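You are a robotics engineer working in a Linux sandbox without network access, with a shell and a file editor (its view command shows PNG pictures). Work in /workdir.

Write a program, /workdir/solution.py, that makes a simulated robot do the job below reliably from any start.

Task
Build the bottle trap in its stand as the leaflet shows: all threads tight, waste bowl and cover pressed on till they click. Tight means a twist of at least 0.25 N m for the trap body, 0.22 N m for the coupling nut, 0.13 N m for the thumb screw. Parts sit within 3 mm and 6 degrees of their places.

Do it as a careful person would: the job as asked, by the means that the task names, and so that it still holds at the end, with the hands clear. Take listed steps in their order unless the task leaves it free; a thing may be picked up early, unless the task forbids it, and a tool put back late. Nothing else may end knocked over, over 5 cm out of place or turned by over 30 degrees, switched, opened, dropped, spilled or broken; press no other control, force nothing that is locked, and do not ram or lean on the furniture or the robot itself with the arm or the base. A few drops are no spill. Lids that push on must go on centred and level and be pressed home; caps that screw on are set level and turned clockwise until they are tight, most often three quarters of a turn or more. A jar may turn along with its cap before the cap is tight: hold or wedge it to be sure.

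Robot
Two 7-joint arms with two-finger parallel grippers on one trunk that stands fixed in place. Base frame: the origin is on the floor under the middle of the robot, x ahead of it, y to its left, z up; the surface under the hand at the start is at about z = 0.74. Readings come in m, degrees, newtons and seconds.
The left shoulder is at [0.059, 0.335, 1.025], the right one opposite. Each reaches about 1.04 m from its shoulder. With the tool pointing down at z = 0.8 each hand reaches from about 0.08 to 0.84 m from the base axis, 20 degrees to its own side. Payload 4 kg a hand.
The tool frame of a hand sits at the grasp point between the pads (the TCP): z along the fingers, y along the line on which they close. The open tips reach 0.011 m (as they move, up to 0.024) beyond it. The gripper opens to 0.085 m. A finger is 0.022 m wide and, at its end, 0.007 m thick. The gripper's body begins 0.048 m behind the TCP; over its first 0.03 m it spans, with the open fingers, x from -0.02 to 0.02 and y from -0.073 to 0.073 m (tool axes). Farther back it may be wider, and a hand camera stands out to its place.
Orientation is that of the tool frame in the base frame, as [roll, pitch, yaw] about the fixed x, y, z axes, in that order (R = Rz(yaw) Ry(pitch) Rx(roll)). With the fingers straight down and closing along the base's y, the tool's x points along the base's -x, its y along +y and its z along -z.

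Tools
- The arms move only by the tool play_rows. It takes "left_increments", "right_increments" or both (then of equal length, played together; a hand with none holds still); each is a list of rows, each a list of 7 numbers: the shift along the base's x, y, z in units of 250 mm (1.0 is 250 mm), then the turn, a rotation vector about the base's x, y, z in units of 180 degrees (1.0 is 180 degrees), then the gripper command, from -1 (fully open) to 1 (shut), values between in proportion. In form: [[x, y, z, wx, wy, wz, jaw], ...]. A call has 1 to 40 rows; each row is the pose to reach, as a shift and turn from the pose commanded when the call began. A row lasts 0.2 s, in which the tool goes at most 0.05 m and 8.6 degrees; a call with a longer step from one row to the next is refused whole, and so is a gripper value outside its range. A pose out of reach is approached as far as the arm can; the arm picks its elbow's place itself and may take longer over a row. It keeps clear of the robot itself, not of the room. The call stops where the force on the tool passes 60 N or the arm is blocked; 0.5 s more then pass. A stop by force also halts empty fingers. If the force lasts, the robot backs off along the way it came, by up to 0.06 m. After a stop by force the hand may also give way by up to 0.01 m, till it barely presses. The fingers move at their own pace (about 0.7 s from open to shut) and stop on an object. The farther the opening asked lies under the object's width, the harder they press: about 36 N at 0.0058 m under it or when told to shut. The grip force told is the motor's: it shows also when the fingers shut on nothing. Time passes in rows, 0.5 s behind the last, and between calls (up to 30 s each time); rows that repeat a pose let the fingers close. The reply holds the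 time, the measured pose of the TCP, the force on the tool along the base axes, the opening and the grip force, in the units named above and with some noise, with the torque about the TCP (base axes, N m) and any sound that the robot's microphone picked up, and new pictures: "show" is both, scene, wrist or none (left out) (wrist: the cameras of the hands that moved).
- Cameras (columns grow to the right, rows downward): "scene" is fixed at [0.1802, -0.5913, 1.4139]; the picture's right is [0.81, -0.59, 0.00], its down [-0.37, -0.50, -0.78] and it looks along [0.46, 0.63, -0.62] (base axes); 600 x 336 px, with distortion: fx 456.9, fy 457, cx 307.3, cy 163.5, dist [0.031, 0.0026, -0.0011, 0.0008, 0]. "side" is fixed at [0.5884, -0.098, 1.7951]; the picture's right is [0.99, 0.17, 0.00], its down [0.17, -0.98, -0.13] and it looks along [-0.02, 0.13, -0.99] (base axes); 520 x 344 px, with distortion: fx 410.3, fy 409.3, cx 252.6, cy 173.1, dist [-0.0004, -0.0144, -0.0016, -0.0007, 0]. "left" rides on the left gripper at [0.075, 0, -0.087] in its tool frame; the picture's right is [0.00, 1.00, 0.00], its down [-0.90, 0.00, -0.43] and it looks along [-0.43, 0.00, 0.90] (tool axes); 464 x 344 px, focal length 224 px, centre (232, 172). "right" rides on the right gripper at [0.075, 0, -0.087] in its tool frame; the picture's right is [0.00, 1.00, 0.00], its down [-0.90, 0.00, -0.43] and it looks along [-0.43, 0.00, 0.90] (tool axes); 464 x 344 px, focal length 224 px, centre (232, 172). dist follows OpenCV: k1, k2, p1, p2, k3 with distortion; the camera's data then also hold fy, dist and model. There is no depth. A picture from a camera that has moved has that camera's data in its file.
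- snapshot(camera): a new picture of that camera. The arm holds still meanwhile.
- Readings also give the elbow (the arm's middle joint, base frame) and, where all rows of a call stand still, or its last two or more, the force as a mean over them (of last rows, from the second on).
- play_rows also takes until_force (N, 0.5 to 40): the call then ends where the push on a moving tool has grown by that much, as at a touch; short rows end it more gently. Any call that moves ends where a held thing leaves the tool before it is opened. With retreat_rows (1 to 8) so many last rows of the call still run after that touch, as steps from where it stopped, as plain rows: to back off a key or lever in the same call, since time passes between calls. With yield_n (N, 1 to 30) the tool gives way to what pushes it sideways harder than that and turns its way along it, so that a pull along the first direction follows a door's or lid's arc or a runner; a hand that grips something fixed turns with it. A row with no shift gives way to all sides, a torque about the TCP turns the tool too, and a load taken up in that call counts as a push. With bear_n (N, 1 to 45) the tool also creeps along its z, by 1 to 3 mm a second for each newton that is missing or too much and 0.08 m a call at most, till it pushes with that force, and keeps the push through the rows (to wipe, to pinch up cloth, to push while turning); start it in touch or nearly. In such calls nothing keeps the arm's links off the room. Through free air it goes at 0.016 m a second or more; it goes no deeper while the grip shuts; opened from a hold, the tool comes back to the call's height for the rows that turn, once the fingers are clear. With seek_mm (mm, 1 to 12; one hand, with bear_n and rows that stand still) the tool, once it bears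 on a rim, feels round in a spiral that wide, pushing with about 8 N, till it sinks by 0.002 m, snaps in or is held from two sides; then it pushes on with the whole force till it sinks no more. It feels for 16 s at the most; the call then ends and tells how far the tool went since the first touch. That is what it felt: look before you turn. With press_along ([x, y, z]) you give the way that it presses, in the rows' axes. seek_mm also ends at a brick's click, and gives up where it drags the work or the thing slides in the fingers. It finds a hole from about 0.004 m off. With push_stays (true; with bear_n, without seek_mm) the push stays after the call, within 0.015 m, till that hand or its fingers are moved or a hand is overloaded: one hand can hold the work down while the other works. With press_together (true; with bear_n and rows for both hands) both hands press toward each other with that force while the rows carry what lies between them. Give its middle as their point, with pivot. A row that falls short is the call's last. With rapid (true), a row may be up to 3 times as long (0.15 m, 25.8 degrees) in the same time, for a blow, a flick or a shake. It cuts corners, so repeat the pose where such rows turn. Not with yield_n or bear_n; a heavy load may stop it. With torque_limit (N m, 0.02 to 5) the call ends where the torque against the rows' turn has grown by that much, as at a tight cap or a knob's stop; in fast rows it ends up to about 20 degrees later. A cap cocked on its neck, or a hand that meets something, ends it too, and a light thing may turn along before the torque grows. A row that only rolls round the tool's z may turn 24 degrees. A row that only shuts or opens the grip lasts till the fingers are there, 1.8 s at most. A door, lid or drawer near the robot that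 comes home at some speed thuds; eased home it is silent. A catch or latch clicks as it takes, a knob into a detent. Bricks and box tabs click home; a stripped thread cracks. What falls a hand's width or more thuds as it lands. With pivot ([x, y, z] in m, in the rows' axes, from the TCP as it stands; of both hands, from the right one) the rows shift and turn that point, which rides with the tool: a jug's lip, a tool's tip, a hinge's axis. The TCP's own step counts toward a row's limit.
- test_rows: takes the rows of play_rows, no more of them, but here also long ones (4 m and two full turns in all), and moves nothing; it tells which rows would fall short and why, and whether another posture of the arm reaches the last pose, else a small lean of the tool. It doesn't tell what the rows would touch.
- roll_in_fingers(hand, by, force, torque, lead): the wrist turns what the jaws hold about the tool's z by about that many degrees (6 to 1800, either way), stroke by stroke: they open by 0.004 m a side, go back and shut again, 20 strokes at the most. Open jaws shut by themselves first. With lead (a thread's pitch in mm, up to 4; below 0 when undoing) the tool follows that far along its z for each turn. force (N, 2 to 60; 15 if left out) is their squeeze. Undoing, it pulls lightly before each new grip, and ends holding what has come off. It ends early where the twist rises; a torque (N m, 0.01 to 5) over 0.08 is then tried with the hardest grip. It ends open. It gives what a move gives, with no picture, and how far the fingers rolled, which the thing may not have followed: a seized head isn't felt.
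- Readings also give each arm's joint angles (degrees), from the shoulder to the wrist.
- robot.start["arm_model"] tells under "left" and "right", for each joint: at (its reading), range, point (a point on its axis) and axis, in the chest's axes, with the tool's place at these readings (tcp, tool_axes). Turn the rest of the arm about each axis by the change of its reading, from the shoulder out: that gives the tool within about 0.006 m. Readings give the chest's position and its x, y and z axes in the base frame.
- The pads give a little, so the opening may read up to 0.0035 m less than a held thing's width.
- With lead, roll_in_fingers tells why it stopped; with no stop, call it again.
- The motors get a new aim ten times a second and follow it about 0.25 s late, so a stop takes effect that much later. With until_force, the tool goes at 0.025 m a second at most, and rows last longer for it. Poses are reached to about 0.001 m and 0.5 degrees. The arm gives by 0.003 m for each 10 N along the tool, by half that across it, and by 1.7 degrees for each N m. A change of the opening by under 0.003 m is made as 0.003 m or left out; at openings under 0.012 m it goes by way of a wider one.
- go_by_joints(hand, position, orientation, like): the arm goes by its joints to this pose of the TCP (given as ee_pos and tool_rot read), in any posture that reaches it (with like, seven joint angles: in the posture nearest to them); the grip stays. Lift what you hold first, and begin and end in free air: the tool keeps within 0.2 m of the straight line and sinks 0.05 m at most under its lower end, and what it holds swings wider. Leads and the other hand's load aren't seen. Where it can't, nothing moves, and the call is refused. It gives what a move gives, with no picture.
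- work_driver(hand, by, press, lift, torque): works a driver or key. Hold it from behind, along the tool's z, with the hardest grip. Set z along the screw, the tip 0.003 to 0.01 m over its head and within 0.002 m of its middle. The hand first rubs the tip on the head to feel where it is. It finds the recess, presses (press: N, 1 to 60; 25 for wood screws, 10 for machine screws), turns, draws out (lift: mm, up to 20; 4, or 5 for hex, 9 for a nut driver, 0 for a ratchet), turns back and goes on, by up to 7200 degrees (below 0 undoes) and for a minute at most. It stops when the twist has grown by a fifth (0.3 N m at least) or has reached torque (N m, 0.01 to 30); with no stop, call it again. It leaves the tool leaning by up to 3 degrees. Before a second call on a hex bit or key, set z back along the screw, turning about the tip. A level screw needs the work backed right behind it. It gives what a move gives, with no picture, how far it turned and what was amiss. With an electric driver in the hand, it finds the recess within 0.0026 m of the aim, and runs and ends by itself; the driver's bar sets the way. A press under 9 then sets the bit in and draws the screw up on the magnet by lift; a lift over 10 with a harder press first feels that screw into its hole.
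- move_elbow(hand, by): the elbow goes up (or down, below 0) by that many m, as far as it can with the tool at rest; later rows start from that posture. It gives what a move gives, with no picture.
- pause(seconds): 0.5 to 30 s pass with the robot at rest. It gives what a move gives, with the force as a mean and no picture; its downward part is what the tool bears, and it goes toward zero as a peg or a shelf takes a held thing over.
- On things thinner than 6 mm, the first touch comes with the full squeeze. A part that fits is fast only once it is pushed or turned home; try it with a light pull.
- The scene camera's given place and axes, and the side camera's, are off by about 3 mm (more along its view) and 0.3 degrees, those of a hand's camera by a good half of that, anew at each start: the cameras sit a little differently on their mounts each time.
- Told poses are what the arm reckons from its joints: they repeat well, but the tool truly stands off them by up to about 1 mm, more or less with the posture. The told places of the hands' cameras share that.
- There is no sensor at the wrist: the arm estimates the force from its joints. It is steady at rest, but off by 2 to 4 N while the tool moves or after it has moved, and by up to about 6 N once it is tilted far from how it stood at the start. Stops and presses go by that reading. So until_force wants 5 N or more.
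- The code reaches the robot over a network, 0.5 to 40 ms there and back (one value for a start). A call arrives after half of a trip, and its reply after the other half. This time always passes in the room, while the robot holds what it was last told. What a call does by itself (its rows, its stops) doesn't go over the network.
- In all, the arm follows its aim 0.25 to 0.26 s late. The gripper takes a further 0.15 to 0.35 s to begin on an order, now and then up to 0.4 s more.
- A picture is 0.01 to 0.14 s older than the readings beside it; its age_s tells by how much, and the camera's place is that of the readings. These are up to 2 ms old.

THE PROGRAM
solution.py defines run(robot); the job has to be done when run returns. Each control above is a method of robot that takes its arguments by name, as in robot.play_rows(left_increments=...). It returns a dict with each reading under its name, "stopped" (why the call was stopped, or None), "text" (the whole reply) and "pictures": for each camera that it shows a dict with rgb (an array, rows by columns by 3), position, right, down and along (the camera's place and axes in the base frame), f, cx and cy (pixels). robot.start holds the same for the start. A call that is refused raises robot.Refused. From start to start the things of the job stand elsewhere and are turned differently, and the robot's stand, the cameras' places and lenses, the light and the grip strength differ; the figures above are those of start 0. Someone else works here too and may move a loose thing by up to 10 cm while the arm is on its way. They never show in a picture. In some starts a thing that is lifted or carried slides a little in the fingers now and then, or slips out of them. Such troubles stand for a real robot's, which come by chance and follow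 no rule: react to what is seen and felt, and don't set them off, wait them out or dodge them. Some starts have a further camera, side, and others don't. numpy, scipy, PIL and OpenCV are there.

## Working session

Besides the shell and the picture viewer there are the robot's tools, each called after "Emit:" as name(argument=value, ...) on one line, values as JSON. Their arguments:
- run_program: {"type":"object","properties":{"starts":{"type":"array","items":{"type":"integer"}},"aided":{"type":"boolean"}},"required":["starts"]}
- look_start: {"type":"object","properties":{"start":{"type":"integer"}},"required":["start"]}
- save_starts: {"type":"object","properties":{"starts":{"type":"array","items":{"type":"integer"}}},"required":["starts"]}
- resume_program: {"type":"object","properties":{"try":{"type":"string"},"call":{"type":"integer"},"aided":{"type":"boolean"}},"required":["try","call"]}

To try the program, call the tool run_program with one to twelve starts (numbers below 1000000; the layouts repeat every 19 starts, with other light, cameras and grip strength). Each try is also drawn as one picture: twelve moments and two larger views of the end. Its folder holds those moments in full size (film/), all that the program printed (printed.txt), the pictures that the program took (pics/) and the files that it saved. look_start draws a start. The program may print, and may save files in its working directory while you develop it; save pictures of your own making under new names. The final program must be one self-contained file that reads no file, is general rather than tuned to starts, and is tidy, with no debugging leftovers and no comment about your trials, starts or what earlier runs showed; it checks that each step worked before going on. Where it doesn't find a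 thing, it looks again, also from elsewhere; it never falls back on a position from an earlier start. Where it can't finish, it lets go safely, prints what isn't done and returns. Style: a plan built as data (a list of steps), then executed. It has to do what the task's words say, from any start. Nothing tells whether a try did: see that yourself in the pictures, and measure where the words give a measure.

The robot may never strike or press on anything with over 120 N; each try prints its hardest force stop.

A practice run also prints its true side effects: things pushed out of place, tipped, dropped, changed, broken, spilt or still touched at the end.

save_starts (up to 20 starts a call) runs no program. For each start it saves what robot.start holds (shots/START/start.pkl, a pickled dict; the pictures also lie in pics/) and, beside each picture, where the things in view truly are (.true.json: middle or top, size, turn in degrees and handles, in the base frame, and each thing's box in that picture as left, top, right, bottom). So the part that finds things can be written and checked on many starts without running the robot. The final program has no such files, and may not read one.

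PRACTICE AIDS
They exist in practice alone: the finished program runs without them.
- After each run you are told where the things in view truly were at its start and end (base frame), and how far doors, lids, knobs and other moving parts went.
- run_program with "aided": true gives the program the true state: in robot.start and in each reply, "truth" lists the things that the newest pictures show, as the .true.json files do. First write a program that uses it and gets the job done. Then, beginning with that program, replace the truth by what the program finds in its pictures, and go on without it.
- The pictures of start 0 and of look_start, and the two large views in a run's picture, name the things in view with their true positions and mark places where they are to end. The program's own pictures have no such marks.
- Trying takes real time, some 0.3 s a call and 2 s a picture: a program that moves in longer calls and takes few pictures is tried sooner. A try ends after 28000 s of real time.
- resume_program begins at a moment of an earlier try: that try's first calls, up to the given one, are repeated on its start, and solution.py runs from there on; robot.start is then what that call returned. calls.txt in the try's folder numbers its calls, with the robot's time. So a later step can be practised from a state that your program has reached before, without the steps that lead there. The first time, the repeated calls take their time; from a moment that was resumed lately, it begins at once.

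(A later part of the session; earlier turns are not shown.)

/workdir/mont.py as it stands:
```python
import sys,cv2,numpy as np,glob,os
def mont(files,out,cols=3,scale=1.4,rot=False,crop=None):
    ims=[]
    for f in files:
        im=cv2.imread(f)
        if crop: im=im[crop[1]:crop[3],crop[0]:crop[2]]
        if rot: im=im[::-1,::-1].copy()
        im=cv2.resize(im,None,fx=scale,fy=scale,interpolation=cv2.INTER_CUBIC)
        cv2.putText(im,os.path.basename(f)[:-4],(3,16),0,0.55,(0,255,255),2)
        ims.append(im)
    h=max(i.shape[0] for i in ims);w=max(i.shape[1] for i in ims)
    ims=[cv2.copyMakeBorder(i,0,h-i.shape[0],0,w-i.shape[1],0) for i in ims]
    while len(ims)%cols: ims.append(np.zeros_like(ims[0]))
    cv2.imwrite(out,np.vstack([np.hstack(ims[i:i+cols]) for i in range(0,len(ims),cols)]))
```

Emit:
run_program(starts=[1], aided=true)

```text
start 1: the program ran to its end; ended at 229 s after 183 calls; force stops 0; side effects: none; picture: runs/003_start1/film.png
truly, at the start (base frame, m): trap cup middle [0.459, -0.011, 0.785], turned -23.0 degrees; hair sieve middle [0.491, 0.117, 0.78], turned 179.0 degrees; cup seal middle [0.641, 0.131, 0.765], turned -90.0 degrees; dip pipe middle [0.547, 0.255, 0.819], turned 146.0 degrees; pipe washer middle [0.461, 0.221, 0.766], turned -90.0 degrees; slip ring middle [0.461, 0.306, 0.765], turned -90.0 degrees; waste gasket middle [0.551, -0.129, 0.765], turned -90.0 degrees; fibre washer middle [0.641, -0.129, 0.765], turned -90.0 degrees; waste strainer middle [0.487, -0.256, 0.765], turned -54.0 degrees; trap body middle [0.641, 0.241, 0.794], turned 90.0 degrees; coupling nut middle [0.641, 0.339, 0.77], turned 60.0 degrees; waste bowl middle [0.461, -0.129, 0.78], turned -90.0 degrees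; thumb screw middle [0.662, -0.206, 0.765], turned 86.0 degrees; waste cover middle [0.632, -0.294, 0.765], turned -53.0 degrees; trap stand middle [0.586, 0.001, 0.773], turned -90.0 degrees; trap parts board middle [0.546, 0.001, 0.759], turned -90.0 degrees
truly, at the end (base frame, m): trap cup middle [0.46, -0.009, 0.785], turned -31.0 degrees; hair sieve middle [0.491, 0.12, 0.78], turned 179.0 degrees; cup seal middle [0.641, 0.134, 0.765], turned -90.0 degrees; dip pipe middle [0.547, 0.258, 0.819], turned 146.0 degrees; pipe washer middle [0.461, 0.223, 0.766], turned -90.0 degrees; slip ring middle [0.461, 0.308, 0.765], turned -90.0 degrees; waste gasket middle [0.558, -0.129, 0.785], turned -180.0 degrees; fibre washer middle [0.641, -0.126, 0.765], turned -90.0 degrees; waste strainer middle [0.488, -0.254, 0.765], turned -54.0 degrees; trap body middle [0.64, 0.242, 0.794], turned 90.0 degrees; coupling nut middle [0.641, 0.341, 0.77], turned 59.0 degrees; waste bowl middle [0.462, -0.127, 0.78], turned -90.0 degrees; thumb screw middle [0.66, -0.203, 0.765], turned 169.0 degrees; waste cover middle [0.632, -0.291, 0.765], turned -54.0 degrees; trap stand middle [0.586, 0.004, 0.773], turned -90.0 degrees; trap parts board middle [0.546, 0.004, 0.759], turned -90.0 degrees
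truly, parts that move: brown mailer left inner wall turns from 90 (shut) to 0 (open) degrees: 0 at the start, 0 to 0 on the way, 0 at the end
16 -0.23 -0.06] w 0.0848 g 0.0 q [-21.2  30.7 -52.5 115.   53.7 -15.  161.4] stop None
tilt right p [ 0.5995 -0.0511  1.0496] rpy [145.6, 8.6, -132.6] F [ 0.6 -0.3  0.2] T [-0.17 -0.09  0.08] w 0.0596 g 34.7 q [  15.5   54.6   16.6   29.6  133.1 -111.2   34.4] stop None
strainer right p [ 0.487  -0.2564  0.7868] rpy [179.9, 0.0, 179.8] F [ 2.  -1.7  1.4] T [0.05 0.25 0.02] w 0.0588 g 34.5 q [ 32.6  41.3  34.2 109.2 144.8 -40.4  22.5] stop None
up right p [ 0.6002 -0.0496  1.0505] rpy [179.7, 0.2, -129.9] F [ 0.7 -1.4  2.3] T [-0.06  0.03  0.1 ] w 0.0588 g 34.8 q [ 37.8  46.   33.1  39.5 156.2 -98.8  32.9] stop None
view left p [ 0.5666 -0.0013  1.0598] rpy [179.8, 63.9, 124.6] F [-3.1 -0.6 -1.8] T [ 0.04 -0.27  0.11] w 0.0848 g 0.1 q [-21.2  29.5 -52.1 114.4  58.9 -14.8 155.7] stop None
tilt right p [ 0.5998 -0.0499  1.0503] rpy [145.8, 8.8, -132.7] F [0.7 0.  0.3] T [-0.15  0.04  0.08] w 0.0588 g 34.8 q [  16.2   54.5   18.8   29.8  131.4 -111.4   34.7] stop None
cover right p [ 0.6318 -0.2944  0.7832] rpy [-180.0, -0.1, -179.9] F [ 0.5 -1.4  0.9] T [-0.02  0.13  0.09] w 0.0571 g 34.2 q [ 23.6  55.7  39.1  78.5 142.6 -58.9  22.7] stop None
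up right p [ 0.6003 -0.0511  1.0511] rpy [-179.7, 0.1, -130.0] F [-0.5 -3.1 -0.7] T [0.25 0.06 0.08] w 0.0571 g 35.0 q [ 38.6  45.9  34.9  40.2 155.7 -98.5  33.3] stop None
view left p [ 0.5665 -0.0017  1.0649] rpy [-179.9, 64.0, 125.1] F [-2.4 -0.5 -1.6] T [ 0.02 -0.26 -0.11] w 0.0848 g 0.1 q [-21.3  28.9 -52.2 114.2  60.6 -14.8 153.3] stop None
tilt right p [ 0.5995 -0.0492  1.0512] rpy [146.0, 8.5, -132.8] F [ 1.8 -0.1  0.8] T [-0.12  0.03  0.09] w 0.0571 g 34.8 q [  16.6   54.6   20.2   29.5  130.6 -111.8   34.4] stop None
gasket right p [ 0.5526 -0.1371  0.7856] rpy [-178.7, -0.2, 179.7] F [ 0.8 -4.3  3.6] T [0.03 0.09 0.08] w 0.0181 g 1.2 q [ 44.7  51.9  40.2  88.3 142.9 -54.5   6.6] stop stopped in row 1 (right hand): the held thing left the tool; the commanded pose is now the measured one
up right p [ 0.5995 -0.0509  1.0493] rpy [179.8, -0.1, -130.1] F [0.5 0.8 1.3] T [-0.44 -0.02  0.06] w 0.0023 g 28.4 q [ 38.2  46.2  34.6  39.6 155.3 -99.1  33.2] stop None
view left p [ 0.5663 -0.0022  1.0648] rpy [-179.6, 64.0, 125.3] F [-0.7  0.8 -1.6] T [ 0.   -0.09 -0.26] w 0.0848 g 0.0 q [-20.7  28.5 -51.2 114.1  61.7 -15.3 151.8] stop None
tilt right p [ 0.5997 -0.0501  1.0499] rpy [145.9, 8.5, -132.4] F [ 1.5  0.1 -0.3] T [-0.06  0.24  0.  ] w 0.0023 g 28.3 q [  16.4   55.    20.    28.9  130.6 -112.2   34.6] stop None
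```

```bash
cd /workdir; cut -c1-170 runs/003_start1/printed.txt | grep -v "^view\|^tilt" ; ls runs/003_start1/pics/*.png | xargs -n1 basename | tr '\n' ' '; tail -25 runs/003_start1/calls.txt
```

```text
[{'name': 'trap cup', 'centre': [0.459, -0.011, 0.785], 'size': [0.059, 0.059, 0.058], 'yaw': -23.0, 'tilt': 0, 'foot_top_z': [0.756, 0.814]}, {'name': 'hair sieve', 'cen
[-0.3 -0.5  0. ] [-0.1  0.2  0. ]
[ 0.6  0.7 -0.2] [-0.  -0.   0.1]
[-0.1 -0.4  0.6] [-0.  0. -0.]
[ 0.2 -0.3 -0.4] [-0.  -0.   0.1]
[-1.   0.3 -0.5] [-0.  -0.   0.1]
-0.8 0.0764 0.1
-0.5 0.0645 0.0
0 0.0424 0.1
0.5 0.0212 0.0
0.8 0.0088 0.0
1 0.0 28.3
-1 0.0853 0.0
cup left p [ 0.4588 -0.0109  0.8198] rpy [179.8, -0.2, 179.7] F [-0.7 -1.6 -0.9] T [ 0.27 -0.01 -0.23] w 0.0521 g 35.3 q [ 20.1  48.9 -36.1  86.5  32.5  55.8 114.6] stop 
up left p [0.6014 0.0506 1.049 ] rpy [-179.8, -0.1, -179.9] F [-0.9 -0.2 -0.5] T [ 0.   -0.02 -0.21] w 0.0517 g 34.0 q [ 15.9  48.9 -38.9  37.7  28.4  99.3 141.1] stop No
sieve left p [0.491  0.1175 0.816 ] rpy [-179.9, -0.2, -179.9] F [-0.9 -1.3 -1.2] T [ 0.19 -0.16  0.01] w 0.0447 g 34.1 q [  4.   44.8 -35.9  96.4  32.5  49.8 126.4] stop
up left p [0.6005 0.0499 1.049 ] rpy [-180.0, 0.1, -179.9] F [-0.9  0.7  0. ] T [-0.04 -0.12 -0.07] w 0.0447 g 35.1 q [ 16.   48.8 -39.   38.   28.7  99.1 140.8] stop Non
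pipe left p [0.5469 0.2546 0.8921] rpy [-179.8, 0.0, 179.8] F [-0.6  0.4  0.2] T [ 0.01  0.03 -0.13] w 0.0313 g 34.7 q [-15.4  39.9 -40.3  89.3  28.1  61.2 148.2] stop No
up left p [0.6004 0.0514 1.051 ] rpy [179.8, -0.1, 179.9] F [-0.2 -0.5 -1.2] T [ 0.06  0.04 -0.16] w 0.0313 g 35.1 q [ 16.2  48.9 -38.7  37.3  28.6  99.9 141.3] stop None
nut left p [0.6406 0.3392 0.794 ] rpy [179.9, -0.3, -119.9] F [-1.3  0.4 -0.1] T [-0.17 -0.27 -0.31] w 0.0508 g 34.9 q [-12.2  53.5 -21.8  74.2  20.9  56.3 106.7] stop No
up left p [0.6004 0.0498 1.0503] rpy [-179.9, 0.2, 180.0] F [-0.8  1.8  0.8] T [-0.18 -0.19 -0.08] w 0.0508 g 34.6 q [ 16.7  48.1 -35.9  38.1  26.2  98.7 141.9] stop None
body left p [0.6406 0.221  0.8447] rpy [179.8, 0.0, -179.9] F [-0.8 -0.6  2. ] T [ 0.17  0.02 -0.1 ] w 0.042 g 34.7 q [ -5.4  53.3 -34.3  69.1  29.9  66.2 150. ] stop Non
up left p [0.6003 0.0507 1.0486] rpy [-179.8, 0.1, -180.0] F [-0.7 -0.3 -0.6] T [ 0.01 -0.13 -0.05] w 0.042 g 34.3 q [ 16.6  47.9 -35.4  38.7  25.7  98.2 142. ] stop None
bowl right p [ 0.4608 -0.1286  0.8083] rpy [-179.9, -0.2, -179.8] F [-0.7 -1.3  1.2] T [ 0.14 -0.08  0.08] w 0.0596 g 35.6 q [ 42.9  38.2  24.3 104.9 157.7 -41.9  -6.1] s
up right p [ 0.6    -0.0504  1.0499] rpy [180.0, 0.0, -130.1] F [1.4 1.  1.2] T [-0.26  0.29  0.09] w 0.0596 g 34.7 q [ 37.3  45.7  30.9  39.7 158.2 -98.3  32.1] stop Non
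strainer right p [ 0.487  -0.2564  0.7868] rpy [179.9, 0.0, 179.8] F [ 2.  -1.7  1.4] T [0.05 0.25 0.02] w 0.0588 g 34.5 q [ 32.6  41.3  34.2 109.2 144.8 -40.4  22.5] sto
up right p [ 0.6002 -0.0496  1.0505] rpy [179.7, 0.2, -129.9] F [ 0.7 -1.4  2.3] T [-0.06  0.03  0.1 ] w 0.0588 g 34.8 q [ 37.8  46.   33.1  39.5 156.2 -98.8  32.9] stop 
cover right p [ 0.6318 -0.2944  0.7832] rpy [-180.0, -0.1, -179.9] F [ 0.5 -1.4  0.9] T [-0.02  0.13  0.09] w 0.0571 g 34.2 q [ 23.6  55.7  39.1  78.5 142.6 -58.9  22.7] 
up right p [ 0.6003 -0.0511  1.0511] rpy [-179.7, 0.1, -130.0] F [-0.5 -3.1 -0.7] T [0.25 0.06 0.08] w 0.0571 g 35.0 q [ 38.6  45.9  34.9  40.2 155.7 -98.5  33.3] stop No
gasket right p [ 0.5526 -0.1371  0.7856] rpy [-178.7, -0.2, 179.7] F [ 0.8 -4.3  3.6] T [0.03 0.09 0.08] w 0.0181 g 1.2 q [ 44.7  51.9  40.2  88.3 142.9 -54.5   6.6] stop
up right p [ 0.5995 -0.0509  1.0493] rpy [179.8, -0.1, -130.1] F [0.5 0.8 1.3] T [-0.44 -0.02  0.06] w 0.0023 g 28.4 q [ 38.2  46.2  34.6  39.6 155.3 -99.1  33.2] stop No
000_left.png 000_right.png 000_scene.png 000_side.png 008_left.png 010_left.png 012_left.png 014_left.png 016_left.png 019_left.png 021_left.png 027_left.png 032_right.png 034_right.png 049_left.png 053_right.png 056_right.png 070_left.png 075_right.png 077_right.png 092_left.png 097_right.png 099_right.png 114_left.png 119_right.png 121_right.png 138_right.png 143_left.png 145_left.png 159_right.png 164_left.png 166_left.png 180_right.png 184_left.png 186_left.png 200_right.png 204_left.png 207_left.png 159 194.8 s play_rows
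160 196.9 s play_rows
161 198.8 s play_rows
162 200.3 s play_rows
163 201.0 s play_rows
164 202.1 s play_rows
165 204.4 s play_rows
166 205.9 s play_rows
167 208.0 s play_rows
168 208.7 s play_rows
169 210.8 s play_rows
170 210.8 s snapshot
171 213.0 s play_rows
172 215.0 s play_rows
173 216.2 s play_rows
174 216.2 s snapshot
175 217.9 s play_rows
176 217.9 s snapshot
177 219.4 s play_rows
178 220.8 s play_rows
179 222.7 s play_rows
180 224.2 s play_rows
181 224.9 s play_rows
182 227.5 s play_rows
183 228.8 s play_rows
```

View /workdir/runs/003_start1/film.png

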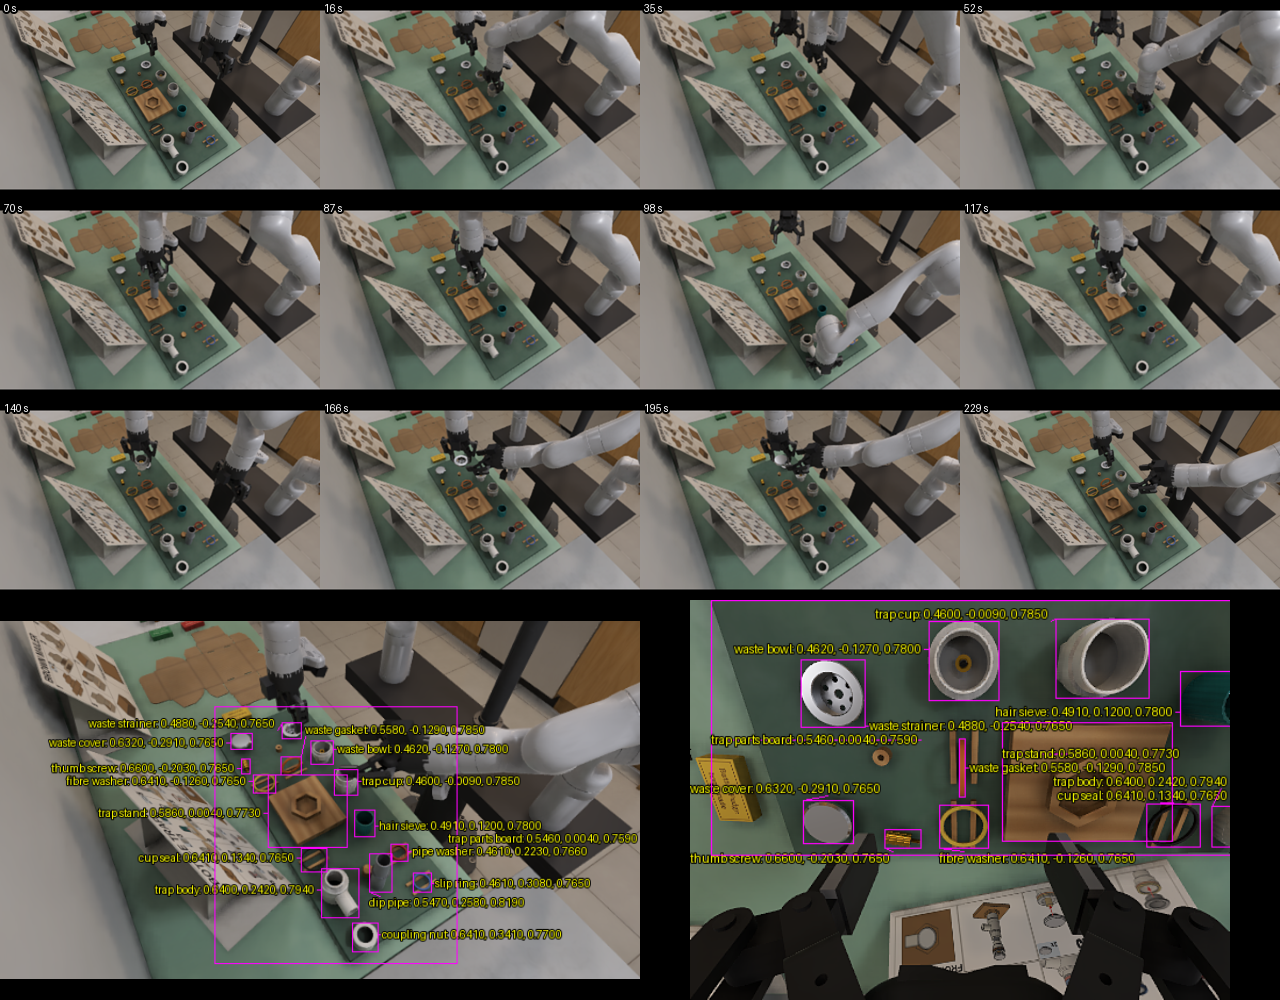

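```bash
cd /workdir; python3 -c "
from mont import *
d='runs/003_start1/pics/'
mont([d+n+'.png' for n in '032_right 034_right 053_right 056_right 075_right 077_right 097_right 099_right 119_right 121_right 143_left 145_left 164_left 166_left 184_left 186_left'.split()],'v/a.png',4,2.4,True,(132,82,332,272))
mont([d+n+'.png' for n in '027_left 049_left 070_left 092_left 114_left 138_right 159_right 180_right 204_left'.split()],'v/b.png',3,1.4,True)
"
```

```text
(no output)
```

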